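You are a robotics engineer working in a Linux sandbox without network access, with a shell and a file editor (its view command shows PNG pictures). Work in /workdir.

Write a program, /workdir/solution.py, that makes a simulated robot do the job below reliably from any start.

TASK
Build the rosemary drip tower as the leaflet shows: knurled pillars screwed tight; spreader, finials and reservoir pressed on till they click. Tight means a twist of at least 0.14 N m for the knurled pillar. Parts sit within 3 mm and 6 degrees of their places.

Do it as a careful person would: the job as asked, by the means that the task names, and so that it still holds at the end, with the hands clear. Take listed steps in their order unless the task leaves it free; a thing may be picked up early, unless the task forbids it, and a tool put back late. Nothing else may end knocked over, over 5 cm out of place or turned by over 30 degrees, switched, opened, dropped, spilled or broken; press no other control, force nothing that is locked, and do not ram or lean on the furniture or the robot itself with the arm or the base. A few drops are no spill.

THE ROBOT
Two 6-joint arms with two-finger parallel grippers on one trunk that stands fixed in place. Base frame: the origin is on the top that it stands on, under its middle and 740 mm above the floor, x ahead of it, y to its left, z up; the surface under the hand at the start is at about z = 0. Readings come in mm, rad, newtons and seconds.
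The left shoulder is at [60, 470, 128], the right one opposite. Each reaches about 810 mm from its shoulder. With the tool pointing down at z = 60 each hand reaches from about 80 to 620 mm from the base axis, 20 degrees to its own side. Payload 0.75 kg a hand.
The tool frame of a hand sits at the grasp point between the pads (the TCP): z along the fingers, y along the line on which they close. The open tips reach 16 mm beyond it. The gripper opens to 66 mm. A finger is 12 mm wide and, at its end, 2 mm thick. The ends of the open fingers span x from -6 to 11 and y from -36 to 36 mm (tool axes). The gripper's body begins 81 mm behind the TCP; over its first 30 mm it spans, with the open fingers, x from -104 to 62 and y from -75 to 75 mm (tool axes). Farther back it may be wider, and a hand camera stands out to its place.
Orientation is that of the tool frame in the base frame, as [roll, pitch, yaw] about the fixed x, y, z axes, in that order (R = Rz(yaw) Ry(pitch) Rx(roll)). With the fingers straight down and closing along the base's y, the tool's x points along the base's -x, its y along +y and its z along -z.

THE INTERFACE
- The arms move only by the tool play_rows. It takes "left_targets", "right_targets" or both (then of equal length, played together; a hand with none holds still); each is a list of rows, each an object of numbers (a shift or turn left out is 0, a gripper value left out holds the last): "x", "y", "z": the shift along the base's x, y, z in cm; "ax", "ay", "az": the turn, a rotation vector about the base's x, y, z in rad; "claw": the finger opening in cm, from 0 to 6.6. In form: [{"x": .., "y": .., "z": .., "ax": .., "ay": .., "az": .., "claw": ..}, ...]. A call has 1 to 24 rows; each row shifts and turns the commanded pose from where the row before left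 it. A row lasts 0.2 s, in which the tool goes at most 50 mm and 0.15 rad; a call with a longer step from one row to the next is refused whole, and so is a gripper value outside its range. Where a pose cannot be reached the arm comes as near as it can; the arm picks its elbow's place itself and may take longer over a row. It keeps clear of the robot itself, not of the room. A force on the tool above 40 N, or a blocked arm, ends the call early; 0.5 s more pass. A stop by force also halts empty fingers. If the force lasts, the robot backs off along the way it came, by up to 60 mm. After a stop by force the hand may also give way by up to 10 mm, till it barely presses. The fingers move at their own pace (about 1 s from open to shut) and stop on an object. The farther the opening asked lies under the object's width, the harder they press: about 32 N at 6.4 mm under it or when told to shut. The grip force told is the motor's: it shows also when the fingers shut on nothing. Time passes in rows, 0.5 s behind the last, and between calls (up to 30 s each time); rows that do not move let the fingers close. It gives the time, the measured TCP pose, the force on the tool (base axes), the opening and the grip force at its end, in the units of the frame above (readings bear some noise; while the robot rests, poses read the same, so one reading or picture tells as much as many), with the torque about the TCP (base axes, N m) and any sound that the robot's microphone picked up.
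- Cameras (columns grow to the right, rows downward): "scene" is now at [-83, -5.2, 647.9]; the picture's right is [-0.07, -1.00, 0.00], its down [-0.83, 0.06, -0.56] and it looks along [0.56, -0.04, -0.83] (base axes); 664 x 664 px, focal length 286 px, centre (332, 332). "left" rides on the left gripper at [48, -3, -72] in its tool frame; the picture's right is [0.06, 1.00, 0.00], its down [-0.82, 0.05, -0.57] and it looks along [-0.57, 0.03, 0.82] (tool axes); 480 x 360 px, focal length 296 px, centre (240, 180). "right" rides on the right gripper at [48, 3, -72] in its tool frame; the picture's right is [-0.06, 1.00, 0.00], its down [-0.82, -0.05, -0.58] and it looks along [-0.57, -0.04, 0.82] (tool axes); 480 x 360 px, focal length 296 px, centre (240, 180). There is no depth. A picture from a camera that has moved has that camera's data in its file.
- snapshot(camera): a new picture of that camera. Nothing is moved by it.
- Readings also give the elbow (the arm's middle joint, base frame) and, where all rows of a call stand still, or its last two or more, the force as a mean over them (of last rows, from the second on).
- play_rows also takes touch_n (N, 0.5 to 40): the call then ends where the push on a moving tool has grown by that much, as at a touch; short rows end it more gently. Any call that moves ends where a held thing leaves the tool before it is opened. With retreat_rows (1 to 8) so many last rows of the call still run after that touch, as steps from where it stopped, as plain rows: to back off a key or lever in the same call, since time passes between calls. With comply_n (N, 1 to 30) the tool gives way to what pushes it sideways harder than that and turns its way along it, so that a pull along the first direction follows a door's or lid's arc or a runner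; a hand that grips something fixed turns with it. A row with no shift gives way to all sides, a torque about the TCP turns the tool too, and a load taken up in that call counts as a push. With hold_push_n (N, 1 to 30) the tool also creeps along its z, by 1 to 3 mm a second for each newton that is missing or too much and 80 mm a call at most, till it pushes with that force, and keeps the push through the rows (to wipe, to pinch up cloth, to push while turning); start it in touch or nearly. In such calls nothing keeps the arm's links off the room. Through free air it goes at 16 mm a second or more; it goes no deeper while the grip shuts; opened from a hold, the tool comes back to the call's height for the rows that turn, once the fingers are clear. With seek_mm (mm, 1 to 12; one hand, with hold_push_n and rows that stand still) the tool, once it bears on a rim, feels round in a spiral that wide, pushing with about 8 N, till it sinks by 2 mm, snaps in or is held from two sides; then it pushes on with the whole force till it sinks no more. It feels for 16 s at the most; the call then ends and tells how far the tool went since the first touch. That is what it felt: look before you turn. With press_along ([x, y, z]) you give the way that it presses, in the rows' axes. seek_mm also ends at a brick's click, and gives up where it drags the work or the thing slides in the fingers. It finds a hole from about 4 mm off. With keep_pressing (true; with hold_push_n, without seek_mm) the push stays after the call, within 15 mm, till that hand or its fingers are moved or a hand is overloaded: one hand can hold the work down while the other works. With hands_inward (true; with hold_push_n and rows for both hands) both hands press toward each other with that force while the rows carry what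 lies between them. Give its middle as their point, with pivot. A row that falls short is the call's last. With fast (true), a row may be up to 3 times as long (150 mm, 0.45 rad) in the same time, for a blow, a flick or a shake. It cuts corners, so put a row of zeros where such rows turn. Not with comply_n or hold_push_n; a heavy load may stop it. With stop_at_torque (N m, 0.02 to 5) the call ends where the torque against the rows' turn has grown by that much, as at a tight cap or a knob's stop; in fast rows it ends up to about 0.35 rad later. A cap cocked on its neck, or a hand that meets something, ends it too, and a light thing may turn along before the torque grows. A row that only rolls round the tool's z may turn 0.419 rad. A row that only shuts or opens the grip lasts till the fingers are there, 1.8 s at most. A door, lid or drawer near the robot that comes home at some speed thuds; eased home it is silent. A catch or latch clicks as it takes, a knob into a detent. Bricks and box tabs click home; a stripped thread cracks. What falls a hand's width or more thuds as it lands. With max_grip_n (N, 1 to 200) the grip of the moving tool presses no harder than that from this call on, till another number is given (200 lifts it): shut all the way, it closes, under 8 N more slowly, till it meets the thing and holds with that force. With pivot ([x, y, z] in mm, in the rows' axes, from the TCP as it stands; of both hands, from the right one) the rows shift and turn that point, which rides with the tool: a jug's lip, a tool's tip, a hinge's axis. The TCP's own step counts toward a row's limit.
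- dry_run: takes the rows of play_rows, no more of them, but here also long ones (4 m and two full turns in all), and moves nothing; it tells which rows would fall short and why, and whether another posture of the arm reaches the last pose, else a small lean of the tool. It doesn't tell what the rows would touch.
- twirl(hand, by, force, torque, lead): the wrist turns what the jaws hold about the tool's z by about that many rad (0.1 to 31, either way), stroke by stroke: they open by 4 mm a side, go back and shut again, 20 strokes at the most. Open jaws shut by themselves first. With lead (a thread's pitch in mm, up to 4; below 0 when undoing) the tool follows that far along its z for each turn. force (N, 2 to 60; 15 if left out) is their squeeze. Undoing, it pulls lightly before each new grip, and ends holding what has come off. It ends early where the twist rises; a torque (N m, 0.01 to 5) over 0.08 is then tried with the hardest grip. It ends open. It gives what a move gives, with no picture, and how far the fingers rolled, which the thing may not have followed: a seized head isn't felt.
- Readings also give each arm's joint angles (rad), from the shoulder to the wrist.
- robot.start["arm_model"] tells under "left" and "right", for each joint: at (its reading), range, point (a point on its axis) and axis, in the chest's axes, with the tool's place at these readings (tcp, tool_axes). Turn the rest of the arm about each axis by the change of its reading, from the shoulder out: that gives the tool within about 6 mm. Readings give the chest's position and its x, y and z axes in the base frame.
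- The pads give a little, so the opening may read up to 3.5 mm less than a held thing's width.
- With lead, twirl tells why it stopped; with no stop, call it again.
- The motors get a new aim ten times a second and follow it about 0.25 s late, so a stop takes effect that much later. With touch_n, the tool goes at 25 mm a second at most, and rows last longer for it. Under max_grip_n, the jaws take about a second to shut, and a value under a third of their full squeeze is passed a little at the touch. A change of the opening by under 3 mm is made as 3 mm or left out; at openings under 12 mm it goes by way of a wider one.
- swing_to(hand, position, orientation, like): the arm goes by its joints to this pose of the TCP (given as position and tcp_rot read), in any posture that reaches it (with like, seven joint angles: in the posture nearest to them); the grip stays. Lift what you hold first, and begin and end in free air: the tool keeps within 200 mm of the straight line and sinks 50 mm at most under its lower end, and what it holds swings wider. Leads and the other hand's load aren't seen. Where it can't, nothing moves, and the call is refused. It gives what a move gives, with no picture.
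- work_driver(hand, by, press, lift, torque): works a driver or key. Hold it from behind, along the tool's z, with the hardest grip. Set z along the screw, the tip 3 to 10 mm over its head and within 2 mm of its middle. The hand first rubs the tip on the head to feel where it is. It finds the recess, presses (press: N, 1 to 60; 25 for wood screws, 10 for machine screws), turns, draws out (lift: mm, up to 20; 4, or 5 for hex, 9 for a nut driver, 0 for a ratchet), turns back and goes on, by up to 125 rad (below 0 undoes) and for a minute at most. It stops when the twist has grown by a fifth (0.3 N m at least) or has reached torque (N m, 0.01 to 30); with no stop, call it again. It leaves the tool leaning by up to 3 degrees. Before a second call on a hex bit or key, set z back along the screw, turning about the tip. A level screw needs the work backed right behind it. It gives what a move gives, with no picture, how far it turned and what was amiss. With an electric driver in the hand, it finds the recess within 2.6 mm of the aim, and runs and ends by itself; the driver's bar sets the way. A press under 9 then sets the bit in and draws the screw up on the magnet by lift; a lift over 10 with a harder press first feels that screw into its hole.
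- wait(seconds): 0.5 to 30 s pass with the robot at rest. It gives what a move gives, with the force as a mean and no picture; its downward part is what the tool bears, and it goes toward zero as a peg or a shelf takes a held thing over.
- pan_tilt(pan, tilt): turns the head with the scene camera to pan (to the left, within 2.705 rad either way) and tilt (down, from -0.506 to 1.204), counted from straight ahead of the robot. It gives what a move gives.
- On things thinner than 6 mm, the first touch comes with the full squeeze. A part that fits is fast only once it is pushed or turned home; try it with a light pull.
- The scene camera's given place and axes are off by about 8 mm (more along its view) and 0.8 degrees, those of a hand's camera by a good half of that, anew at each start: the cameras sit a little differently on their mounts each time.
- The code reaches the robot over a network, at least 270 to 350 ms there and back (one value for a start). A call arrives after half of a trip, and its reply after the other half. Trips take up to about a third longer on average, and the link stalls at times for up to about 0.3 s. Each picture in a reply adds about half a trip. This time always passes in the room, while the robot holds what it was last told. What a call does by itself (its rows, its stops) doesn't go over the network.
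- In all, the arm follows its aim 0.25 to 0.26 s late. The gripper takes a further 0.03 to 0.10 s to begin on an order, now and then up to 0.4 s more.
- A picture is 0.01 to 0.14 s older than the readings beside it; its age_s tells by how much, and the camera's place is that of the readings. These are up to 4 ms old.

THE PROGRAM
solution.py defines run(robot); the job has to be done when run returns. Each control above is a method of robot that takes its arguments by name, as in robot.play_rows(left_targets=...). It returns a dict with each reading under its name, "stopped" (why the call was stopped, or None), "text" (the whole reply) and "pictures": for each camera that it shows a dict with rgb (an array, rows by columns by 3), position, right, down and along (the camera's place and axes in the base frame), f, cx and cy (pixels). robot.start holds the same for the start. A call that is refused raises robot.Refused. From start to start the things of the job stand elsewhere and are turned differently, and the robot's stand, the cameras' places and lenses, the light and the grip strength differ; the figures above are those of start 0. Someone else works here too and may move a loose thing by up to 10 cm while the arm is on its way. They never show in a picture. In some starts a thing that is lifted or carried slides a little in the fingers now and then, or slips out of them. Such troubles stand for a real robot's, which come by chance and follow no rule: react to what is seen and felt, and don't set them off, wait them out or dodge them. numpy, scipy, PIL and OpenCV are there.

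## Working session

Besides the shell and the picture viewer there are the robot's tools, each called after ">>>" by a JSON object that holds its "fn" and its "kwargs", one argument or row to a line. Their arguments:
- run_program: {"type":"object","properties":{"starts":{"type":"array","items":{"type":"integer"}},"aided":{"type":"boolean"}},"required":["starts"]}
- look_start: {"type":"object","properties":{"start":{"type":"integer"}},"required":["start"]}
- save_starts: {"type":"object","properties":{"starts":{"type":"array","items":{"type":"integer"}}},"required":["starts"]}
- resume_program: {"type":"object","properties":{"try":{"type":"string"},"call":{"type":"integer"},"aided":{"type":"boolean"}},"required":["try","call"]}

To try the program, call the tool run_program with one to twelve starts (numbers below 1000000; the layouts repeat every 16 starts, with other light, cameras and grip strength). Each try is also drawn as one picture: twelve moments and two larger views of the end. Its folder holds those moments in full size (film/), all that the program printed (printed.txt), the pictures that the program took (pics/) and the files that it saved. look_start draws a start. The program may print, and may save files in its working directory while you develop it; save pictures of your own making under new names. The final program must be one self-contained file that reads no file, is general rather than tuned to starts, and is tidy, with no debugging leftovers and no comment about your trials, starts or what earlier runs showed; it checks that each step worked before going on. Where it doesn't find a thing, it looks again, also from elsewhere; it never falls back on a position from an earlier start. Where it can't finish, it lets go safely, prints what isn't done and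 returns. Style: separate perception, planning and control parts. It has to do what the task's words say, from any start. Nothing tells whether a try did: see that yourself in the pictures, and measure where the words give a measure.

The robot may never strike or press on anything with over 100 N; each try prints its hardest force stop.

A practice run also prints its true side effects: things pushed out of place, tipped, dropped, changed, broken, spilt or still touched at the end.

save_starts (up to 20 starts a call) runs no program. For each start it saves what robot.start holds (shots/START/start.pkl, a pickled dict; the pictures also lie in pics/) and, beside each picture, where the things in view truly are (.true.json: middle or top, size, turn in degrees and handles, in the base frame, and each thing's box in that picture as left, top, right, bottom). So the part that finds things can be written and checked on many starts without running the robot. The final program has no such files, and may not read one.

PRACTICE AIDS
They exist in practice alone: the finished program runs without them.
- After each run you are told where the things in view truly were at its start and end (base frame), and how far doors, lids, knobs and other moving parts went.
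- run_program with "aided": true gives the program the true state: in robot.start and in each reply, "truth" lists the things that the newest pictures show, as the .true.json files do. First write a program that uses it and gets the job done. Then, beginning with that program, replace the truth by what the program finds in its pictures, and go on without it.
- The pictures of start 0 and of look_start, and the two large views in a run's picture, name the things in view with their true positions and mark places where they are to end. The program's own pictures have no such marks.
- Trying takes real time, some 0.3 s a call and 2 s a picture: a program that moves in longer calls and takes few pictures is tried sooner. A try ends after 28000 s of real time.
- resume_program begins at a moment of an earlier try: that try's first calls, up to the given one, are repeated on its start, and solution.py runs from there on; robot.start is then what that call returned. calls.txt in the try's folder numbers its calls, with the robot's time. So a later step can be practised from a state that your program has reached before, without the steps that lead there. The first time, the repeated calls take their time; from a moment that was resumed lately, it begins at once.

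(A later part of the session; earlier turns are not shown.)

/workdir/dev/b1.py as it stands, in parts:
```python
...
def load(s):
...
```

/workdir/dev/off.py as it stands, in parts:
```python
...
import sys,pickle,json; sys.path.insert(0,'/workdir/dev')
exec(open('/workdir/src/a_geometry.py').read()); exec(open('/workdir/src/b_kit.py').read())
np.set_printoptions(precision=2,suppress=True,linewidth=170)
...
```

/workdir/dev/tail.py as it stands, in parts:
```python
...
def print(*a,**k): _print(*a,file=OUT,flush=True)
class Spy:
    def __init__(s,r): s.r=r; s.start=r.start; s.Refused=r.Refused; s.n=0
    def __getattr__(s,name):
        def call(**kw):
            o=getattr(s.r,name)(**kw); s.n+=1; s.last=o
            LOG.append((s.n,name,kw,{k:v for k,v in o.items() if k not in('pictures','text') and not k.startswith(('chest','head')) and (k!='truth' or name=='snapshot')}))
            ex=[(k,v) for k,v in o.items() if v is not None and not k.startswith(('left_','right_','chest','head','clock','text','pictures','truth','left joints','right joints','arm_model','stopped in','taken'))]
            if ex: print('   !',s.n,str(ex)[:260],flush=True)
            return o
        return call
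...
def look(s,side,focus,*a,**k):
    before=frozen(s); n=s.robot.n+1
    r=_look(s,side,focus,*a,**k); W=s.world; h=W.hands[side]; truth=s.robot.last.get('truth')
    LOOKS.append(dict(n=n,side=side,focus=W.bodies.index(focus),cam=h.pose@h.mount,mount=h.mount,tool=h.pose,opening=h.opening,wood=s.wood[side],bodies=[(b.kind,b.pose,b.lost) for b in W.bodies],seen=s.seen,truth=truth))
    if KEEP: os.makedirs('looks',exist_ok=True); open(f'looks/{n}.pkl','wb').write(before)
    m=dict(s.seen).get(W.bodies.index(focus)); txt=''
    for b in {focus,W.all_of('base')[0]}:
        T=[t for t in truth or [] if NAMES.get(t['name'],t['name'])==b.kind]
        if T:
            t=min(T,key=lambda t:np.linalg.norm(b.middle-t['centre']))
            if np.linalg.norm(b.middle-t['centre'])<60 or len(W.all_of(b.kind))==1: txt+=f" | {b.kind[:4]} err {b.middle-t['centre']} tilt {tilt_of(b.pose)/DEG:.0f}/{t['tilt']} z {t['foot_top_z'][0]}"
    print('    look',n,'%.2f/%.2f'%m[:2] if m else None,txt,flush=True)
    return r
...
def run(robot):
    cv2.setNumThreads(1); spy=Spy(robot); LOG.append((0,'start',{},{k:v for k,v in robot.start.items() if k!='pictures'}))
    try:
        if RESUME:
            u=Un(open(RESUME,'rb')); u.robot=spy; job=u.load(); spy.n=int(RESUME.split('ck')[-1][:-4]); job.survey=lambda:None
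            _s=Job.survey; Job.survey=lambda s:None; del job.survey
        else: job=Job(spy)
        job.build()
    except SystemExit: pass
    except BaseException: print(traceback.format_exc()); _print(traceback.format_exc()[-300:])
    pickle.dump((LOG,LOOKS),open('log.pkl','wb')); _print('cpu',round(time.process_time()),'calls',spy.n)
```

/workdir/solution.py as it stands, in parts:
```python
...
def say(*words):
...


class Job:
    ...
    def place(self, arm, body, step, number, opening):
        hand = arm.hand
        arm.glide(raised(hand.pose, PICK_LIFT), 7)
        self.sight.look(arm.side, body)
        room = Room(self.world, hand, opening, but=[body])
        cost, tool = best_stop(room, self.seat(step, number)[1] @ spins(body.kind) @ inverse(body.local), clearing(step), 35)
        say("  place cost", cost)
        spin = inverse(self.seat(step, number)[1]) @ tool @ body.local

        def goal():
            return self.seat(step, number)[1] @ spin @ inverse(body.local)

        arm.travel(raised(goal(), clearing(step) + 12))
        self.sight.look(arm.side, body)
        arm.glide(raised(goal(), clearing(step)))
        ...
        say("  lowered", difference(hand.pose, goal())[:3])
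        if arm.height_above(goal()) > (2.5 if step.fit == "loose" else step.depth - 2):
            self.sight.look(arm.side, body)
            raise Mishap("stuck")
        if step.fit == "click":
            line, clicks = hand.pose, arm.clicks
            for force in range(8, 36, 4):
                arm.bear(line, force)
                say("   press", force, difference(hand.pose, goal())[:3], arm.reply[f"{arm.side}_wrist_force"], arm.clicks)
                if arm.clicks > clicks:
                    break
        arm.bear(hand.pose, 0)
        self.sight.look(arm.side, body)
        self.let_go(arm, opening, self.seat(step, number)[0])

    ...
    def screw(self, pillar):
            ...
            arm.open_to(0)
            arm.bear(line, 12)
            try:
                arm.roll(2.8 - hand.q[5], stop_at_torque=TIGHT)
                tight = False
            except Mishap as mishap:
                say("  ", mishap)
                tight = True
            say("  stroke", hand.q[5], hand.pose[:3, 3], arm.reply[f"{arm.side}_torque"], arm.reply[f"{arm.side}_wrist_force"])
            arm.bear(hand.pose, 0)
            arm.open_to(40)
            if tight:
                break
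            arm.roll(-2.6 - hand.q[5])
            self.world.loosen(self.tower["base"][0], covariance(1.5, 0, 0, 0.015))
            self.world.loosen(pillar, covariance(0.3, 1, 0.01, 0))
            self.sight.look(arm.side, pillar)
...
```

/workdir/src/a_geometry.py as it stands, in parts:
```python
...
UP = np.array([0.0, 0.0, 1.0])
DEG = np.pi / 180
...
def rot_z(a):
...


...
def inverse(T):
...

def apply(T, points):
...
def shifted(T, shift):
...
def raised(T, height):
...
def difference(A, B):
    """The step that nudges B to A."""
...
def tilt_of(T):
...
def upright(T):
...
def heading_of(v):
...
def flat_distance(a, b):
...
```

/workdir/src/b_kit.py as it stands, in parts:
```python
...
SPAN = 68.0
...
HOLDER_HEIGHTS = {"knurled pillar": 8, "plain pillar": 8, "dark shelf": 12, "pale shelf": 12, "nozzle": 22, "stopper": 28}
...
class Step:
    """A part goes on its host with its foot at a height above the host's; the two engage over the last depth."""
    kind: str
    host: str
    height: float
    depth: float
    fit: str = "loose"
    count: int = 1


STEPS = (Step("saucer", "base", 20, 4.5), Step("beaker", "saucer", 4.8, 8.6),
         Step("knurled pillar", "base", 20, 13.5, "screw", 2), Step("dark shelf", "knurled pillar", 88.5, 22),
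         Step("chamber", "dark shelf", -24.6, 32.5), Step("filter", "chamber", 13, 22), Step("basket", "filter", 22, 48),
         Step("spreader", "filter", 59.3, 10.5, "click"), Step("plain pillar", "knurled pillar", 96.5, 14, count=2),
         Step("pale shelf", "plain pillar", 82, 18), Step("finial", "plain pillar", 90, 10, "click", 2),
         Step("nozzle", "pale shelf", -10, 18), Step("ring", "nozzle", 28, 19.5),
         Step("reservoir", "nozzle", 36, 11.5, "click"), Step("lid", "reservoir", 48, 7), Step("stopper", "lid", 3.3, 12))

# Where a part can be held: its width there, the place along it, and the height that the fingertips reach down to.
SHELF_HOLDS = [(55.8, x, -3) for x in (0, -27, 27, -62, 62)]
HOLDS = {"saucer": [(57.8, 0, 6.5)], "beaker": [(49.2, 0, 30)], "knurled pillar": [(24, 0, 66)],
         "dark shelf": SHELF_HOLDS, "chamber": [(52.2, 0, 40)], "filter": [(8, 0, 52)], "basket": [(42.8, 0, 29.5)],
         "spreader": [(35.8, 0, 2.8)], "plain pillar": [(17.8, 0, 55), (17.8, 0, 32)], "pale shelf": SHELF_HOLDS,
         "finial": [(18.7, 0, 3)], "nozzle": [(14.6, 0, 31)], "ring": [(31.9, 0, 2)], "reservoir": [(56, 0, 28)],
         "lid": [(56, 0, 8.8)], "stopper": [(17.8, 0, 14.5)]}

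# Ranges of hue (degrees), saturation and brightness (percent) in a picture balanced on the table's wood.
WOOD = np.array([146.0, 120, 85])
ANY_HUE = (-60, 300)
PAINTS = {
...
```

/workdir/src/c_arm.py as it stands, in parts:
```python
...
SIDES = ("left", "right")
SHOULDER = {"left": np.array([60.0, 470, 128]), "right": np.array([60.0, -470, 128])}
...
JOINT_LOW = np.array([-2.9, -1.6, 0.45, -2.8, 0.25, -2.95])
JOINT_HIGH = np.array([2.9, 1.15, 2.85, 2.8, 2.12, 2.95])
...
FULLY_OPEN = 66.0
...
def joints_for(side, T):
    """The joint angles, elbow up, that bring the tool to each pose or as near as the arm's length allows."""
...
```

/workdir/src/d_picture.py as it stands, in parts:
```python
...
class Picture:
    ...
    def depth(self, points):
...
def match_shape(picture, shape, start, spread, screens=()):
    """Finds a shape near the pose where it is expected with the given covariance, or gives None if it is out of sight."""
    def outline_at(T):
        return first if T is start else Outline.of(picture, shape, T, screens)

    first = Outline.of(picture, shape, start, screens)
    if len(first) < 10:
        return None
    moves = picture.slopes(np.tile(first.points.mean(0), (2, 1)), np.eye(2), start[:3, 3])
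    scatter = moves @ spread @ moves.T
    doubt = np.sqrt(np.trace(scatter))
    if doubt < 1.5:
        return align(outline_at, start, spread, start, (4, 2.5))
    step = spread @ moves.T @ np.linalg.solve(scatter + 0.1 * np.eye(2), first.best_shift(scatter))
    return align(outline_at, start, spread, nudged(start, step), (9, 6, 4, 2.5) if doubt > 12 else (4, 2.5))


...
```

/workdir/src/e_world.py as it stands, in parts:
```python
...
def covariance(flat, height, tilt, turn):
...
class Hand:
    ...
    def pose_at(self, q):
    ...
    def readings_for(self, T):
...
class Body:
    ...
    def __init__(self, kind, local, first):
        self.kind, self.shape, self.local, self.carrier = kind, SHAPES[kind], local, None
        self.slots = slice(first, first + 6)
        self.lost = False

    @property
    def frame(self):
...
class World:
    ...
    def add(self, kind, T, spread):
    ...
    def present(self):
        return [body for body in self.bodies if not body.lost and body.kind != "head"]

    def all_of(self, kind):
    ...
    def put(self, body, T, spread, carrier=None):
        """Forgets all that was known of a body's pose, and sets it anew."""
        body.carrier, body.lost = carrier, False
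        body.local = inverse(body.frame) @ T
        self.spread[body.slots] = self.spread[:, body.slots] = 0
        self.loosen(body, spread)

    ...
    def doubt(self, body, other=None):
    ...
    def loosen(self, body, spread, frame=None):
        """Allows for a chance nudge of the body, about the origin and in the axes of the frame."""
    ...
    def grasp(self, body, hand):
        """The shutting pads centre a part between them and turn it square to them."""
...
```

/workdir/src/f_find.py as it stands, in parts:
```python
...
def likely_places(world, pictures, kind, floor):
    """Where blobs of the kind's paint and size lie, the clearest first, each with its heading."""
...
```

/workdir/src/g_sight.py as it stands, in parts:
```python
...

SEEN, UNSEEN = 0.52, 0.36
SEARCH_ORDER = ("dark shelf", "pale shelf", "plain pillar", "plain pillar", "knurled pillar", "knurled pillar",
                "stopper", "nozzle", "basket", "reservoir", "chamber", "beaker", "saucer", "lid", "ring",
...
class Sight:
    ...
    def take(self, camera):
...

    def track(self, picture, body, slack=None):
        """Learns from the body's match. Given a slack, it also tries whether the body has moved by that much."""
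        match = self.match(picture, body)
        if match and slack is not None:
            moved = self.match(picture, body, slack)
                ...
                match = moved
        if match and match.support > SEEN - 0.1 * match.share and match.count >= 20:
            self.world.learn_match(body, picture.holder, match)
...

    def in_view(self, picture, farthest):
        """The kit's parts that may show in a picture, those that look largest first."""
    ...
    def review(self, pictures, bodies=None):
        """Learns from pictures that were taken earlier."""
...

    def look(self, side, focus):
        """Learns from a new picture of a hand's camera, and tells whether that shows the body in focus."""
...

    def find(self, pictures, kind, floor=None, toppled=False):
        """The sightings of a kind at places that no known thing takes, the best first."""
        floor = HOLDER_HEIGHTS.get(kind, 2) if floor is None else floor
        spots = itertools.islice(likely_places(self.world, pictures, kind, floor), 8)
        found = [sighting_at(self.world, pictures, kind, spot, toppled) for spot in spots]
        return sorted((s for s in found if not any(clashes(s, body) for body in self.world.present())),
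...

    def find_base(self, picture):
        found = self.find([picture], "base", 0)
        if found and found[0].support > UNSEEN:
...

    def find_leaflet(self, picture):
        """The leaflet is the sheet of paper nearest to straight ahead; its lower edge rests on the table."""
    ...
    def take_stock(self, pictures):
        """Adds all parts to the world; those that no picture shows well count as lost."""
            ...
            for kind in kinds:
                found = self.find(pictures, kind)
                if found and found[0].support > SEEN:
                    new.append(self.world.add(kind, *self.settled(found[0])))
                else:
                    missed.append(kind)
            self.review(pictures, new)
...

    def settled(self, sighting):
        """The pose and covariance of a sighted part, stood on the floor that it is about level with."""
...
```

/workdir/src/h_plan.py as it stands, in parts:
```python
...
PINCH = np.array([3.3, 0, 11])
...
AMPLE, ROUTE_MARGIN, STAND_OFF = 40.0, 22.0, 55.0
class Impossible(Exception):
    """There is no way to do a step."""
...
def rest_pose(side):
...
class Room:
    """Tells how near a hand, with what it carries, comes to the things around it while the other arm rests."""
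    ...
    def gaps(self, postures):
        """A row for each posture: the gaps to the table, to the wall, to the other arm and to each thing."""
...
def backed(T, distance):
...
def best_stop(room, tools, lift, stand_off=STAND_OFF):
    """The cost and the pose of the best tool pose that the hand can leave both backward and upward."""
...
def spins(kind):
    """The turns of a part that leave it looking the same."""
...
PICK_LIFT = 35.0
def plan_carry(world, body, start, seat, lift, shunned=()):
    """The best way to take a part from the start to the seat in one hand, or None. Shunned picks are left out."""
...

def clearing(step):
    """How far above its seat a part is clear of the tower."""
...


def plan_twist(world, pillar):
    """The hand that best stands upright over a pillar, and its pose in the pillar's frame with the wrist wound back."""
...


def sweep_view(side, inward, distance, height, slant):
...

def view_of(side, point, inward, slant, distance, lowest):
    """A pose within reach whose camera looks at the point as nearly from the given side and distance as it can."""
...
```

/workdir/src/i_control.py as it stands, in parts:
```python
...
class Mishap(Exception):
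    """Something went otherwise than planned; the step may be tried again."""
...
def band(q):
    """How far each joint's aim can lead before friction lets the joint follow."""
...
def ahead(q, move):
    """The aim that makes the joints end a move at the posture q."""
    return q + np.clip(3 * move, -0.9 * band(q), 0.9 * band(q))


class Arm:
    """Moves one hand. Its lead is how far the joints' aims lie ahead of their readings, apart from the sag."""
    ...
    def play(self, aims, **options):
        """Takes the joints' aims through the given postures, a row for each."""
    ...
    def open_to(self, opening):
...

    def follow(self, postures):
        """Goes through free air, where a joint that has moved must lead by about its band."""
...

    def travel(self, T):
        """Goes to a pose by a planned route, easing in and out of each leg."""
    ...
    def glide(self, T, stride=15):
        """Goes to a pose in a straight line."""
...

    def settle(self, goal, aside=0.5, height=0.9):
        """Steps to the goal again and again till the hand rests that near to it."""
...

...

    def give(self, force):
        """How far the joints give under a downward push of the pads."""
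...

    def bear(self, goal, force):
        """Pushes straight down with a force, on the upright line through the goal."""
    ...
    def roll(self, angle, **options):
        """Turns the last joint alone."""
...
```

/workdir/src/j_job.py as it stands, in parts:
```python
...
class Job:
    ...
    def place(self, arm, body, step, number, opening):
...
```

```bash
cd /workdir
python3 - <<'EOF'
import re
def sub(f,a,b):
    s=open(f).read(); assert s.count(a)==1,(f,a,s.count(a)); open(f,'w').write(s.replace(a,b))
f='src/b_kit.py'
sub(f,'''    """A part goes on its host with its foot at a height above the host's; the two engage over the last depth."""
    kind: str
    host: str
    height: float
    depth: float
    fit: str = "loose"
    count: int = 1
''','''    """A part goes on its host with its foot at a height above the host's; the two engage over the last depth.

    One that has to be screwed or clicked home first comes to rest that much proud of its place.
    """
    kind: str
    host: str
    height: float
    depth: float
    count: int = 1
    fit: str = "loose"
    proud: float = 0.0
''')
s=open(f).read()
s=s[:s.index('STEPS = (')]+'''STEPS = (
    Step("saucer", "base", 20, 4.5),
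    Step("beaker", "saucer", 4.8, 8.6),
    Step("knurled pillar", "base", 20, 13.5, count=2, fit="screw", proud=4),
    Step("dark shelf", "knurled pillar", 88.5, 22),
    Step("chamber", "dark shelf", -24.6, 32.5),
    Step("filter", "chamber", 13, 22),
    Step("basket", "filter", 22, 48),
    Step("spreader", "filter", 59.3, 10.5, fit="click", proud=4),
    Step("plain pillar", "knurled pillar", 96.5, 14, count=2),
    Step("pale shelf", "plain pillar", 82, 18),
    Step("finial", "plain pillar", 90, 10, count=2, fit="click", proud=4),
    Step("nozzle", "pale shelf", -10, 18),
    Step("ring", "nozzle", 28, 19.5),
    Step("reservoir", "nozzle", 36, 11.5, fit="click", proud=4),
    Step("lid", "reservoir", 48, 7),
    Step("stopper", "lid", 3.3, 12),
)
'''+s[s.index('\n# Where a part can be held'):]
open(f,'w').write(s)

f='src/i_control.py'
s=open(f).read()
s=s[:s.index('    def settle(')]+'''    def miss(self, goal):
        """How far the held part's foot, or else the point between the pads, is from where the goal would put it."""
        tip = self.load.local[:3, 3] if self.load else PINCH
        return apply(self.hand.pose, tip) - apply(goal, tip)

    def height_above(self, goal):
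        return self.miss(goal)[2]

    def settle(self, goal, aside=0.6, height=1.0):
        """Steps to the goal again and again till the hand rests about that near to it."""
        for allowance in np.linspace(1, 1.8, 10):
            x, y, z = self.miss(goal)
            turn = np.linalg.norm(difference(goal, self.hand.pose)[3:])
            if max(np.hypot(x, y) / aside, abs(z) / height, turn / 0.012) < allowance:
                break
            self.glide(goal, 8)

    def lower(self, goal):
        """Feeds straight down to the goal, or till something bears the hand."""
        height = self.height_above(goal)
        while 0 < self.height_above(goal) < height + 3:
            height = min(height, self.height_above(goal)) - (2 if height > 2 else 1.2)
            q = self.hand.readings_for(raised(goal, height))
            self.play([ahead(q, q - self.hand.q)])

    def sink(self, goal):
        """Lowers a part toward the goal, with a light straight push wherever it catches."""
        for _ in range(12):
            self.lower(goal)
            caught = self.hand.pose
            if self.height_above(goal) < 1:
                break
            self.bear(caught, 6)
            print("      caught", difference(caught, goal)[:3], self.miss(goal))
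            if self.height_above(caught) > -0.8:
                break

'''+s[s.index('    def give('):]
s=s.replace("return q + np.clip(3 * move, -0.9 * band(q), 0.9 * band(q))","return q + np.clip(2 * move, -0.8 * band(q), 0.8 * band(q))")
open(f,'w').write(s)

f='src/e_world.py'
sub(f,'''        self.lost = False

''','''        self.lost = self.doubtful = False

    @property
    def root(self):
        """The lowest body of the stack that this one is in."""
        return self.carrier.root if isinstance(self.carrier, Body) else self

''')
sub(f,'if not body.lost and body.kind','if not body.root.lost and body.kind')
sub(f,"body.carrier, body.lost = carrier, False","body.carrier, body.lost, body.doubtful = carrier, False, False")

f='src/d_picture.py'
sub(f,"(9, 6, 4, 2.5) if doubt > 12 else (4, 2.5))","[r for r in (9, 6) if r < doubt] + [4, 2.5])")
EOF
sed -n 1,200p dev/p1.py; cat dev/b9.py; ls /tmp/w*.pkl
```

```text
from lib import *
def seats(W,tower,st):
    H=tower[st.host]
    if st.kind=='knurled pillar':
        p=W.all_of(st.kind)[0].middle
        return sorted([H[0].pose@pose((x,0,st.height)) for x in (-SPAN,SPAN)],key=lambda T:-flat_distance(T[:3,3],p))
    if len(H)>st.count:
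        a,b=(apply(h.pose,UP*st.height) for h in H); return [pose((a+b)/2,rot_z(heading_of(b-a)))]
    return [h.pose@pose(UP*st.height) for h in H]
for s in map(int,sys.argv[1:]):
    W=pickle.load(open(f'/tmp/w{s}.pkl','rb')); tower={'base':W.all_of('base')}; t0=time.time(); out=[]
    park={k:h.readings_for(pose((300,SHOULDER[k][1],280),hand_axes(0))) for k,h in W.hands.items()}
    for k,h in W.hands.items(): W.move_hand(h,park[k])
    for st in STEPS:
        for T in seats(W,tower,st):
            B=[b for b in W.all_of(st.kind) if b.carrier is None]; lift=st.depth+15+27*(st.kind=='filter')
            P=[(plan_carry(W,b,b.pose,T,lift),b) for b in B]; P.sort(key=lambda p:p[0].cost if p[0] else 1e9); c,b=P[0]
            if c:
                h=c.hand; r=''
                try:
                    r+=str(len(plan_route(Room(W,h,66),park[h.side],h.readings_for(backed(c.pick,55)))))
                    W.move_hand(h,h.readings_for(c.pick)); W.hand_over(b,h)
                    r+=str(len(plan_route(Room(W,h,c.grip.width,b),h.readings_for(raised(c.pick,35)),h.readings_for(raised(c.place,lift)))))
                except Impossible: r+='X'
                W.move_hand(h,park[h.side])
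                out.append(f'{st.kind[:4]}:{h.side[0]}{180-tilt_of(c.place)/DEG:.0f}/{c.cost:.0f}/{r}')
            else: out.append(st.kind[:4]+':NONE')
            W.put(b,T,np.zeros((6,6)),tower['base'][0]); tower.setdefault(st.kind,[]).append(b)
    print(s,round(time.time()-t0),*out)
from lib import *
class Fake:
    def __init__(s,L): s.start=L[0]['read']
    def snapshot(s,camera): return {'pictures':{camera:s.e['pic']}}
def survey(s):
    L=pickle.load(open(f'/workdir/runs/012_start{s}/log.pkl','rb')); R=Fake(L); W=World(); S=Sight(R,W); R.e=L[1]; sc=S.take('scene'); base=S.find_base(sc); lf=S.find_leaflet(sc); V=[];C=[]
    for e in L[2:-1]:
        R.e=e; h=W.hands[e['side']]; W.move_hand(h,joints_for(h.side,readpose(e['read'],h.side))); (C if e['tag']=='cal' else V).append(S.take(h.side))
    S.review(C+V+[sc]); S.track(sc,lf); S.take_stock(C+V+[sc]); return L,W,S,C+V+[sc]
if __name__=='__main__':
  for s in map(int,sys.argv[1:]):
    t0=time.time(); L,W,S,P=survey(s); out=[]
    for b in W.bodies:
        if b.lost:
            f=S.find(P,b.kind,2,True); out.append('LOST '+b.kind+str([(round(g.support,2),g.middle.round().tolist(),round(tilt_of(g.pose)/DEG)) for g in f[:2]]).replace('np.float64',''))
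    E=[]
    for t in L[0]['read']['truth']:
        B=[b for b in W.all_of(NAMES.get(t['name'],t['name'])) if not b.lost]
        if B:
            b=min(B,key=lambda b:np.linalg.norm(b.middle-t['centre'])); d=b.middle-t['centre']; E.append(d-(W.all_of('base')[0].middle-L[0]['read']['truth'][0]['centre']))
            if np.linalg.norm(E[-1])>4 or abs(d[2])>1.5 or abs(tilt_of(b.pose)/DEG-t['tilt'])>4: out.append(f'{b.kind}{E[-1]} tilt {tilt_of(b.pose)/DEG:.0f}/{t["tilt"]}')
    print(s,round(time.time()-t0),np.median(abs(np.array(E)),0),'leaf',W.all_of('leaflet')[0].pose[:3,3].round(),[k for k in HOLDERS if not W.all_of(k)],[(b.kind,b.middle.round().tolist(),round(tilt_of(b.pose)/DEG)) for b in W.present() if b.kind in('spreader','reservoir','finial')],*out)
    pickle.dump(W,open(f'/tmp/w{s}.pkl','wb'))
/tmp/w0.pkl
/tmp/w1.pkl
/tmp/w10.pkl
/tmp/w11.pkl
/tmp/w12.pkl
/tmp/w14.pkl
/tmp/w15.pkl
/tmp/w2.pkl
/tmp/w4.pkl
/tmp/w5.pkl
/tmp/w7.pkl
/tmp/w9.pkl
```

```bash
cd /workdir && cat > dev/ed.py <<'EOF'
def sub(f,a,b):
    f=f'/workdir/src/{f}.py' if '/' not in f else f
    s=open(f).read(); assert s.count(a)==1,(f,a,s.count(a)); open(f,'w').write(s.replace(a,b))
def between(f,a,b,new):
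    """replaces from the start of a up to the start of b (None = end)"""
    f=f'/workdir/src/{f}.py' if '/' not in f else f
    s=open(f).read(); assert s.count(a)==1,(f,a,s.count(a)); i=s.index(a); j=s.index(b,i+1) if b else len(s); open(f,'w').write(s[:i]+new+s[j:])
EOF
cd dev && python3 - <<'EOF'
from ed import *
sub('i_control','print("      caught"','say("      caught"')
between('g_sight','    def look(self','    def find(self','''    def look(self, side, focus, *slacks):
        """Learns from a new picture of a hand's camera, and gives the match of the body in focus.

        Other things on the table that ought to show well and don't become doubtful.
        """
        picture = self.take(side)
        for body in [body for body in self.in_view(picture, 400) if body is not focus][:7]:
            match = self.track(picture, body, *[BASE_SLID] * (body.kind == "base"))
            if match and match.share > 0.6 and match.count > 40 and match.support < GONE / 2 and not body.carrier:
                body.doubtful = True
        return self.track(picture, focus, *slacks)

''')
between('g_sight','    def track(self','        if match and match.support > SEEN - 0.1','''    def track(self, picture, body, *slacks):
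        """Learns from the body's match. It also tries whether the body has moved by as much as each slack."""
        match, needed = self.match(picture, body), None
        for slack in slacks:
            moved = self.match(picture, body, slack) if match else None
            if moved and moved.share > 0.35 and moved.support > max(SEEN - 0.08, match.support + 0.08):
                match, needed = moved, slack
        if needed is not None:
            self.world.loosen(body, needed, pose(body.middle))
''')
sub('g_sight','match.support > SEEN - 0.1 * match.share','match.support > SEEN - 0.16 * match.share')
sub('g_sight','SEEN, UNSEEN = 0.52, 0.36\n','''SURE, SEEN, FAINT, GONE = 0.68, 0.52, 0.36, 0.28
# By how much things may have moved since they were last seen.
BASE_SLID, PART_SLID = covariance(4, 0, 0, 0.05), covariance(6, 1, 0.01, 0.05)
ASKEW, FAR_ASKEW = covariance(2, 3, 0.08, 0.03), covariance(5, 7, 0.25, 0.05)
''')
s=open('../src/g_sight.py').read().replace('UNSEEN','FAINT'); open('../src/g_sight.py','w').write(s)
sub('g_sight','''                    new.append(self.world.add(kind, *self.settled(found[0])))
''','''                    new.append(self.world.add(kind, *self.settled(found[0])))
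                    new[-1].doubtful = found[0].support < SURE or self.world.doubt(new[-1])[2, 2] > 0.5
''')
sub('g_sight','''    def find(self, pictures, kind, floor=None, toppled=False):
        """The sightings of a kind at places that no known thing takes, the best first."""
        floor = HOLDER_HEIGHTS.get(kind, 2) if floor is None else floor
        spots = itertools.islice(likely_places(self.world, pictures, kind, floor), 8)
''','''    def find(self, pictures, kind, floors, toppled=False):
        """The sightings of a kind at places that no known thing takes, the best first."""
        spots = [spot for floor in floors
                 for spot in itertools.islice(likely_places(self.world, pictures, kind, floor), 5 if toppled else 8)]
''')
sub('g_sight','self.find([picture], "base", 0)','self.find([picture], "base", [0])')
sub('g_sight','found = self.find(pictures, kind)','found = self.find(pictures, kind, [HOLDER_HEIGHTS.get(kind, 2)])')

between('h_plan','def clearing(step)','def plan_twist','''class Seat:
    """Where a step's part belongs: on one host, or midway on two."""

    def __init__(self, step, hosts, along=0.0):
        self.step, self.hosts, self.along = step, hosts, along
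        self.carrier = hosts[0] if len(hosts) == 1 else hosts[0].root
        self.clearing = step.depth + 15 + 27 * (step.kind == "filter")

    @property
    def pose(self):
        mouths = [apply(host.pose, (self.along, 0, self.step.height + self.step.depth)) for host in self.hosts]
        return pose(np.mean(mouths, 0) - UP * self.step.depth, rot_z(heading_of(mouths[-1] - mouths[0])))


class Guess:
    """Where, around its expected place, an opening may still be after the tries that missed it."""

    CELL, CATCH = 0.25, 0.8
    OFFSETS = np.moveaxis(np.mgrid[-20:21, -20:21], 0, -1) * CELL

    def __init__(self):
        self.chance = (1 + (self.OFFSETS ** 2).sum(2) / 3) ** -2

    def missed(self, offset):
        self.chance *= 1 - 0.85 * np.exp(-((self.OFFSETS - offset[:2]) ** 2).sum(2) / (2 * self.CATCH ** 2))

    def best(self):
        caught = ndimage.gaussian_filter(self.chance, self.CATCH / self.CELL, mode="constant")
        return np.r_[self.OFFSETS.reshape(-1, 2)[caught.argmax()], 0]


''')
EOF
cat > ../src/j_job.py <<'EOF'
class Arms(dict):
    """Both arms by their side; one works at a time."""

    def park(self, but=None):
        for side, arm in self.items():
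            if side != but and np.linalg.norm(difference(rest_pose(side), arm.hand.pose)) > 40:
                arm.travel(rest_pose(side))

    def call_on(self, side):
        self.park(but=side)
        return self[side]


# ======================================================================================
# Control: taking the cameras to where they can see
# ======================================================================================

SURVEY_NEAR = [(inward * DEG, 260, 200, -25 * DEG) for inward in (-15, 22, 60, 97)]
SURVEY_FAR = [(inward * DEG, 390, 210, -10 * DEG) for inward in (82, 62, 42, 22, 2, -16)]
SECOND_SURVEY = [(inward * DEG, distance, 230, -30 * DEG) for distance, inwards in
                 ((330, range(-25, 110, 26)), (480, range(92, -20, -18))) for inward in inwards]
BASE_VIEWS = [(0, -10 * DEG, 300), (50 * DEG, 5 * DEG, 230), (-50 * DEG, 5 * DEG, 230), (0, 32 * DEG, 270)]
CLOSE_VIEWS = [(-55 * DEG, 8 * DEG, 170), (0, -12 * DEG, 170), (55 * DEG, 8 * DEG, 170)]


class Scout:
    def __init__(self, arms, sight):
        self.arms, self.sight, self.world = arms, sight, sight.world

    def pictures_from(self, side, views):
        """A picture from each view, taken higher up where something is in the way."""
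        arm, pictures = self.arms.call_on(side), []
        arm.open_to(FULLY_OPEN)
        for view in views:
            try:
                arm.travel(clear_view(Room(self.world, arm.hand, FULLY_OPEN), view))
                pictures.append(self.sight.take(side))
            except (Mishap, Impossible) as trouble:
                print(f"A view is left out: {trouble}.")
        return pictures

    def pictures_of(self, point, views):
        side = min(SIDES, key=lambda side: abs(flat_distance(point, SHOULDER[side]) - 380))
        lowest = max([45] + [body.shape.height for body in self.world.bodies if body.lost]) + 35
        pictures = self.pictures_from(side, [view_of(side, point, *view, lowest) for view in views])
        self.sight.review(pictures)
        return pictures

    def sweep(self, views):
        pictures = [picture for side in SIDES for picture in self.pictures_from(side, [sweep_view(side, *v) for v in views])]
        self.arms.park()
        pictures.append(self.sight.take("scene"))
        self.sight.review(pictures)
        return pictures

    def survey(self):
        """Finds the base and the parts, and learns the arms' errors on the way."""
        self.arms.park()
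        overview = self.sight.take("scene")
        base, leaflet = self.sight.find_base(overview), self.sight.find_leaflet(overview)
        close, wide = [], []
        for side in SIDES:
            wide += self.pictures_from(side, [sweep_view(side, *view) for view in SURVEY_NEAR])
            close += self.pictures_from(side, [view_of(side, base.middle, *view, 150) for view in BASE_VIEWS])
            wide += self.pictures_from(side, [sweep_view(side, *view) for view in SURVEY_FAR])
        pictures = [*close, *wide, overview]
        self.sight.review(pictures)
        self.sight.track(overview, leaflet)
        self.sight.take_stock(pictures)
        self.clear_doubts(pictures)
        return base

    def floors(self, kind):
        tops = [body.pose[2, 3] + body.shape.solids[0].high[2] for body in self.world.present()
                if body.root.kind == "base" and not body.shape.round]
        return {2, HOLDER_HEIGHTS.get(kind, 2), *tops}

    def inspect(self, body, point):
        """Takes a close look whether a lost body is near the point, and how it stands or lies."""
        pictures = self.pictures_of(point, BASE_VIEWS if body.shape.reach > 60 else CLOSE_VIEWS)
        floors = [floor for floor in self.floors(body.kind) if abs(point[2] - floor) < 70]
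        found = self.sight.find(pictures, body.kind, floors, toppled=True) if pictures else []
        say("   inspect", body.kind, point, [(s.middle, round(tilt_of(s.pose) / DEG), round(s.support, 2)) for s in found[:2]])
        if found and found[0].support > SEEN - 0.06:
            self.world.put(body, *self.sight.settled(found[0]))
            self.sight.review(pictures, [body])
        return not body.lost

    def search(self, body, earlier):
        """Looks for a lost body ever farther afield."""
        rounds = (lambda: earlier or self.pictures_of(body.middle * [1, 1, 0], BASE_VIEWS[:3]),
                  lambda: self.sweep(SECOND_SURVEY), lambda: self.sweep(SURVEY_NEAR + SURVEY_FAR))
        for pictures in rounds:
            for sighting in self.sight.find(pictures(), body.kind, self.floors(body.kind), toppled=True)[:3]:
                if sighting.support > FAINT and self.inspect(body, sighting.middle):
                    return
        print(f"The {body.kind} is nowhere to be seen.")

    def clear_doubts(self, earlier=None):
        for body in self.world.bodies:
            if body.doubtful:
                body.lost, body.doubtful = True, False
                self.inspect(body, body.middle)
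        for body in self.world.bodies:
            if body.lost:
                self.search(body, earlier)


# ======================================================================================
# Control: taking a part and fitting it
# ======================================================================================

TIGHT, TAPS = 0.2, 14


class Fitter:
    """One arm at work, guided by its camera."""

    def __init__(self, arm, sight):
        self.arm, self.hand, self.sight, self.world = arm, arm.hand, sight, sight.world

    def expect(self, body, *slacks):
        """Brings the body's pose up to date from a new picture, which has to show it."""
        match = self.sight.look(self.arm.side, body, *slacks)
        if match and match.support < GONE:
            body.doubtful = not body.carrier
            raise Mishap(f"the {body.kind} is not where it should be")

    def pick(self, body, carry):
        arm, grip = self.arm, inverse(body.pose) @ carry.pick
        arm.travel(backed(carry.pick, STAND_OFF))
        arm.open_to(carry.grip.opening)
        self.expect(body, PART_SLID)
        arm.glide(backed(body.pose @ grip, 28))
        self.expect(body, PART_SLID)
        arm.glide(backed(body.pose @ grip, 4), 6)
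        arm.settle(body.pose @ grip, 1.0)
        arm.open_to(0)
        say("  width", self.hand.opening, carry.grip.width, arm.miss(body.pose @ grip))
        if not -4.5 < self.hand.opening - carry.grip.width < 2.5:
            body.doubtful = True
            raise Mishap(f"the fingers did not shut on the {body.kind}")
        self.world.grasp(body, self.hand)
        arm.load = body
        arm.glide(raised(self.hand.pose, PICK_LIFT), 7)
        self.expect(body, ASKEW, FAR_ASKEW)

    def place(self, seat):
        arm, body, step = self.arm, self.arm.load, seat.step
        room = Room(self.world, self.hand, arm.release_opening, but=[body])
        cost, tool = best_stop(room, seat.pose @ spins(body.kind) @ inverse(body.local), seat.clearing, 35)
        spin = inverse(seat.pose) @ tool @ body.local
        say("  place cost", round(cost, 1), self.hand.readings_for(tool))

        def goal():
            return seat.pose @ spin @ inverse(body.local)

        arm.travel(raised(goal(), seat.clearing + 12))
        self.expect(body, ASKEW, FAR_ASKEW)
        arm.glide(raised(goal(), seat.clearing))
        arm.glide(raised(goal(), step.depth + 7), 8)
        self.insert(goal, seat)
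        if step.fit == "click":
            self.click_home(goal())
        arm.bear(self.hand.pose, 0)
        arm.let_go()
        self.world.put(body, raised(seat.pose @ spin, step.proud * (step.fit == "screw")), SEATED, seat.carrier)
        self.world.loosen(body.root, covariance(1.5, 0, 0, 0.015))

    def insert(self, goal, seat):
        """Lowers the part onto its host; where it lands on a rim, it lifts it and tries a little aside."""
        arm, level, guess = self.arm, seat.step.depth, Guess()
        for _ in range(TAPS):
            self.expect(arm.load, ASKEW, FAR_ASKEW)
            line = shifted(goal(), guess.best())
            arm.settle(raised(line, level + 2.2), 0.5, 1.2)
            arm.sink(raised(line, seat.step.proud))
            reached = arm.miss(goal())
            say("    tap", guess.best()[:2], reached)
            if reached[2] < seat.step.proud + 2:
                return
            if abs(reached[2] - level) > 4:
                guess = Guess()
            guess.missed(reached)
            level = reached[2]
            arm.glide(raised(self.hand.pose, 3.5))
            self.world.loosen(seat.carrier.root, covariance(0.4, 0, 0, 0.004))
        raise Mishap(f"the {arm.load.kind} does not go in")

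    def click_home(self, goal):
        line, clicks = self.hand.pose, self.arm.clicks
        for force in range(4, 36, 4):
            self.arm.bear(line, force)
            say("   press", force, self.arm.miss(goal), self.arm.reply[f"{self.arm.side}_wrist_force"], self.arm.clicks)
            if self.arm.clicks > clicks or self.arm.height_above(goal) < -4:
                break

    def screw(self, pillar, grip):
        arm, hand, base = self.arm, self.hand, pillar.carrier
        arm.travel(backed(pillar.pose @ grip, STAND_OFF + 10))
        arm.open_to(40)
        for _ in range(7):
            self.expect(pillar)
            arm.settle(upright(pillar.pose) @ grip, 0.8, 2)
            line = hand.pose
            arm.open_to(0)
            arm.bear(line, 12)
            try:
                arm.roll(2.8 - hand.q[5], stop_at_torque=TIGHT)
                tight = False
            except Mishap:
                tight = True
            say("  stroke", hand.q[5], hand.pose[:3, 3], arm.reply[f"{arm.side}_torque"], arm.reply[f"{arm.side}_wrist_force"])
            arm.bear(hand.pose, 0)
            arm.open_to(40)
            self.world.loosen(base, covariance(1.5, 0, 0, 0.015) * (1 + 5 * tight))
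            pillar.local[2, 3] = 20 if tight else max(pillar.local[2, 3] - 1.1, 20)
            if tight:
                break
            arm.roll(-2.6 - hand.q[5])
        arm.glide(backed(hand.pose, 60), 10)


SEATED = covariance(0.5, 0.4, 0.004, 0.004)

# ======================================================================================
# The job
# ======================================================================================


class Job:
    def __init__(self, robot):
        self.robot, self.world = robot, World()
        self.sight = Sight(robot, self.world)
        self.arms = Arms({side: Arm(robot, self.world, hand) for side, hand in self.world.hands.items()})
        self.scout = Scout(self.arms, self.sight)
        self.tower = {}

    def seat(self, step, number):
        hosts = self.tower[step.host]
        if step.count > len(hosts):
            return Seat(step, hosts, self.studs[number])
        return Seat(step, hosts if step.count < len(hosts) else [hosts[number]])

    def fitter(self, hand):
        return Fitter(self.arms.call_on(hand.side), self.sight)

    def choose(self, seat, shunned):
        loose = [body for body in self.world.all_of(seat.step.kind) if not body.carrier and not body.lost]
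        plans = [(carry, body) for body in loose
                 if (carry := plan_carry(self.world, body, body.pose, seat.pose, seat.clearing, shunned))]
        if not plans:
            raise Impossible(f"no grip for the {seat.step.kind}")
        return min(plans, key=lambda plan: plan[0].cost)

    def fit(self, step, number):
        seat = self.seat(step, number)
        self.scout.clear_doubts()
        carry, body = self.choose(seat, [])
        fitter = self.fitter(carry.hand)
        say(step.kind, carry.hand.side, round(180 - tilt_of(carry.place) / DEG), "t", fitter.arm.reply["clock"])
        fitter.pick(body, carry)
        fitter.place(seat)
        if step.fit == "screw":
            hand, grip = plan_twist(self.world, body)
            fitter = self.fitter(hand)
            fitter.screw(body, grip)
        fitter.expect(body, ASKEW, FAR_ASKEW)
        say("  seated", difference(body.pose, seat.pose)[:3], round(tilt_of(body.pose) / DEG, 1))
        self.tower.setdefault(step.kind, []).append(body)

    def build(self):
        if not self.tower:
            base = self.scout.survey()
            self.tower["base"], pillar = [base], self.world.all_of("knurled pillar")[0]
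            self.studs = sorted((-SPAN, SPAN), key=lambda x: -flat_distance(apply(base.pose, (x, 0, 0)), pillar.middle))
        for step in STEPS:
            for number in range(step.count):
                self.fit(step, number)
        self.arms.park()


def run(robot):
    Job(robot).build()
EOF
python3 - <<'EOF'
from ed import *
sub('h_plan','def view_of(','''def clear_view(room, T):
    """The pose, or the lowest one above it, in which the hand is well clear of all things."""
    side = room.hand.side
    postures = joints_for(side, np.array([raised(T, rise) for rise in range(0, 240, 30)]))
    postures = np.clip(postures, JOINT_LOW + 0.15, JOINT_HIGH - 0.05)
    for q in postures[room.gaps(postures).min(1) > ROUTE_MARGIN]:
        return room.hand.pose_at(q)
    raise Impossible("there is no room for the camera")


def view_of(''')
sub('i_control','''    def follow(self''','''    @property
    def release_opening(self):
        return min(self.hand.opening + 18, FULLY_OPEN)

    def let_go(self):
        self.open_to(self.release_opening)
        self.load = None
        self.glide(backed(self.hand.pose, 35), 8)

    def follow(self''')
t='/workdir/dev/tail.py'
sub(t,"class Spy:","say=print\nclass Spy:")
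between(t,"; job.survey=lambda:None","        else: job=Job","\n")
sub(t,"""    print('    look',n,'%.2f/%.2f'%m[:2] if m else None,txt,flush=True)""","""    print('    look',n,'%.2f/%.2f'%m[:2] if m else None,txt,' '.join('%s%d'%(W.bodies[i].kind[:3],100*m[0]) for i,m in s.seen[:-1] if m),flush=True)""")
sub(t,"for b in {focus,W.all_of('base')[0]}:","e0=[W.all_of('base')[0].middle-t['centre'] for t in truth or [] if t['name']=='tower base']; s.e0=e0[0] if e0 else getattr(s,'e0',0)\n    for b in [focus]:")
sub(t,"""txt+=f" | {b.kind[:4]} err {b.middle-t['centre']} tilt""","""txt+=f"err {b.middle-t['centre']-s.e0} tilt""")
EOF
cd .. && ./mk && tail -c 300 src/i_control.py
```

```text
(np.linspace(self.hand.q + self.lead, ahead(here, give) + give, 3)[1:])

    def roll(self, angle, **options):
        """Turns the last joint alone."""
        aim = self.hand.q + self.lead
        self.play(np.linspace(aim, aim + np.eye(6)[5] * angle, int(abs(angle) / 0.14) + 2)[1:], **options)
```

>>> {"fn": "run_program", "kwargs": {
  "starts": [0,2,4],
  "aided": true
}}

```text
start 0: the program ran to its end; ended at 838 s after 512 calls; force stops 1, the hardest at 42 N; side effects: drip basket is still touched; drip spreader is still touched; picture: runs/017_start0/film.png
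truly, at the start (base frame, mm): tower base middle [237.0, -35.0, 17.0], turned 91.0 degrees; drip saucer middle [69.0, -165.0, 7.0], turned -32.0 degrees; beaker middle [308.0, -307.0, 26.0], turned -44.0 degrees; plain pillar middle [436.0, 146.0, 58.0], turned -92.0 degrees; plain pillar middle [361.0, 148.0, 58.0], turned -92.0 degrees; dark shelf middle [391.0, -1.0, 16.0], turned -97.0 degrees; pale shelf middle [466.0, -10.0, 16.0], turned -97.0 degrees; herb chamber middle [565.0, -304.0, 31.0], turned -163.0 degrees; stem filter middle [272.0, -185.0, 35.0], turned -138.0 degrees; rosemary basket middle [340.0, 311.0, 27.0], turned 73.0 degrees; drip nozzle middle [451.0, -316.0, 46.0], turned -90.0 degrees; sealing ring middle [255.0, 148.0, 10.0], turned 1.0 degrees; reservoir lid middle [217.0, -426.0, 8.0], turned -27.0 degrees; vent stopper middle [451.0, -376.0, 41.0], turned -90.0 degrees; knurled pillar middle [440.0, 286.0, 63.0], turned -92.0 degrees; finial middle [102.0, 93.0, 11.0], turned 145.0 degrees
truly, at the end (base frame, mm): tower base middle [236.0, -36.0, 17.0], turned 91.0 degrees; drip saucer middle [237.0, -35.0, 27.0], turned -50.0 degrees; beaker middle [237.0, -35.0, 51.0], turned 1.0 degrees; plain pillar middle [436.0, 146.0, 58.0], turned -92.0 degrees; plain pillar middle [361.0, 148.0, 58.0], turned -92.0 degrees; dark shelf middle [237.0, -35.0, 112.0], turned -89.0 degrees; pale shelf middle [466.0, -10.0, 16.0], turned -97.0 degrees; herb chamber middle [238.0, -34.0, 115.0], turned -87.0 degrees; rosemary basket middle [237.0, -33.0, 139.0], turned 29.0 degrees; drip nozzle middle [451.0, -316.0, 46.0], turned -90.0 degrees; sealing ring middle [255.0, 148.0, 10.0], turned 1.0 degrees; reservoir lid middle [217.0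, -426.0, 8.0], turned -27.0 degrees; vent stopper middle [451.0, -376.0, 41.0], turned -90.0 degrees; knurled pillar middle [238.0, -104.0, 75.0], turned -138.0 degrees; finial middle [102.0, 93.0, 11.0], turned 145.0 degrees; knurled pillar middle [235.0, 32.0, 75.0], turned -132.0 degrees
^^^^^^^^^^^^^^^^^^^^^^^^^^^^^^^^^^^^^^^^^^^^^^^^^^^^^
  File "solution.py", line 1573, in send
    raise Mishap(trouble)
<run_path>.Mishap: stopped in row 2 (left hand): the force on the tool passed its limit at 42 N (the readings are from after the stop); the commanded pose is now the measured one

cpu 25 calls 512

start 2: the program ran to its end; ended at 1044 s after 749 calls; force stops 1, the hardest at 40 N; side effects: drip spreader is still touched; picture: runs/017_start2/film.png
truly, at the start (base frame, mm): tower base middle [216.0, -88.0, 17.0], turned -90.0 degrees; drip saucer middle [88.0, -157.0, 7.0], turned -86.0 degrees; beaker middle [323.0, -410.0, 26.0], turned 54.0 degrees; plain pillar middle [370.0, 55.0, 58.0], turned -90.0 degrees; plain pillar middle [295.0, 55.0, 58.0], turned -90.0 degrees; dark shelf middle [338.0, -139.0, 16.0], turned -88.0 degrees; pale shelf middle [414.0, -135.0, 16.0], turned -88.0 degrees; herb chamber middle [518.0, -393.0, 31.0], turned 133.0 degrees; stem filter middle [278.0, -551.0, 35.0], turned 143.0 degrees; rosemary basket middle [479.0, 173.0, 19.0], turned 142.0 degrees; drip nozzle middle [405.0, -365.0, 46.0], turned -90.0 degrees; sealing ring middle [152.0, 226.0, 4.0], turned -169.0 degrees; reservoir lid middle [118.0, -313.0, 8.0], turned -90.0 degrees; vent stopper middle [405.0, -425.0, 41.0], turned -90.0 degrees; knurled pillar middle [370.0, 195.0, 63.0], turned -90.0 degrees; finial middle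 [80.0, 140.0, 11.0], turned -141.0 degrees
truly, at the end (base frame, mm): tower base middle [216.0, -89.0, 17.0], turned -90.0 degrees; drip saucer middle [215.0, -88.0, 27.0], turned -102.0 degrees; beaker middle [215.0, -87.0, 51.0], turned 114.0 degrees; plain pillar middle [370.0, 55.0, 58.0], turned -90.0 degrees; plain pillar middle [295.0, 55.0, 58.0], turned -90.0 degrees; dark shelf middle [217.0, -89.0, 112.0], turned -90.0 degrees; pale shelf middle [414.0, -135.0, 16.0], turned -88.0 degrees; herb chamber middle [217.0, -89.0, 115.0], turned 118.0 degrees; stem filter middle [218.0, -89.0, 132.0], turned -122.0 degrees; rosemary basket middle [218.0, -88.0, 139.0], turned 90.0 degrees; drip nozzle middle [405.0, -365.0, 46.0], turned -90.0 degrees; sealing ring middle [152.0, 226.0, 4.0], turned -169.0 degrees; reservoir lid middle [118.0, -313.0, 8.0], turned -90.0 degrees; vent stopper middle [405.0, -425.0, 41.0], turned -90.0 degrees; knurled pillar middle [215.0, -157.0, 75.0], turned -132.0 degrees; finial middle [80.0, 140.0, 11.0], turned -141.0 degrees
^^^^^^^^^^^^^^^^^^^^^^^^^^^^^^^^^^^^^^^^^^^^^^^^^^^^
  File "solution.py", line 1573, in send
    raise Mishap(trouble)
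<run_path>.Mishap: stopped in row 2 (right hand): the force on the tool passed its limit at 40 N (the readings are from after the stop); the commanded pose is now the measured one

cpu 44 calls 749

start 4: the program ran to its end; ended at 213 s after 105 calls; force stops 0; side effects: none; picture: runs/017_start4/film.png
truly, at the start (base frame, mm): tower base middle [269.0, 11.0, 17.0], turned -98.0 degrees; drip saucer middle [227.0, -187.0, 7.0], turned 77.0 degrees; beaker middle [281.0, -371.0, 26.0], turned 177.0 degrees; plain pillar middle [420.0, 205.0, 58.0], turned -90.0 degrees; plain pillar middle [345.0, 205.0, 58.0], turned -90.0 degrees; dark shelf middle [393.0, 46.0, 16.0], turned -86.0 degrees; pale shelf middle [469.0, 51.0, 16.0], turned -86.0 degrees; herb chamber middle [349.0, -202.0, 31.0], turned -3.0 degrees; stem filter middle [536.0, -349.0, 35.0], turned 63.0 degrees; rosemary basket middle [506.0, 381.0, 19.0], turned 144.0 degrees; drip nozzle middle [434.0, -189.0, 46.0], turned -96.0 degrees; sealing ring middle [473.0, 191.0, 4.0], turned -34.0 degrees; reservoir lid middle [561.0, -252.0, 8.0], turned 31.0 degrees; vent stopper middle [428.0, -248.0, 41.0], turned -96.0 degrees; knurled pillar middle [420.0, 345.0, 63.0], turned -90.0 degrees; finial middle [174.0, 158.0, 11.0], turned 76.0 degrees
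truly, at the end (base frame, mm): tower base middle [269.0, 11.0, 17.0], turned -98.0 degrees; drip saucer middle [227.0, -187.0, 7.0], turned 77.0 degrees; beaker middle [281.0, -371.0, 26.0], turned 177.0 degrees; plain pillar middle [420.0, 205.0, 58.0], turned -90.0 degrees; plain pillar middle [345.0, 205.0, 58.0], turned -90.0 degrees; dark shelf middle [393.0, 46.0, 16.0], turned -86.0 degrees; pale shelf middle [469.0, 51.0, 16.0], turned -86.0 degrees; herb chamber middle [349.0, -202.0, 31.0], turned -3.0 degrees; stem filter middle [536.0, -349.0, 35.0], turned 63.0 degrees; rosemary basket middle [506.0, 381.0, 19.0], turned 144.0 degrees; drip nozzle middle [434.0, -189.0, 46.0], turned -96.0 degrees; sealing ring middle [473.0, 191.0, 4.0], turned -34.0 degrees; reservoir lid middle [561.0, -252.0, 8.0], turned 31.0 degrees; vent stopper middle [428.0, -248.0, 41.0], turned -96.0 degrees; knurled pillar middle [420.0, 345.0, 63.0], turned -90.0 degrees; finial middle [174.0, 158.0, 11.0], turned 76.0 degrees
t
    return _fit(s,step,number)
  File "solution.py", line 1926, in fit
    carry, body = self.choose(seat, [])
                  ~~~~~~~~~~~^^^^^^^^^^
  File "solution.py", line 1920, in choose
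    raise Impossible(f"no grip for the {seat.step.kind}")
<run_path>.Impossible: no grip for the saucer

cpu 46 calls 105
```

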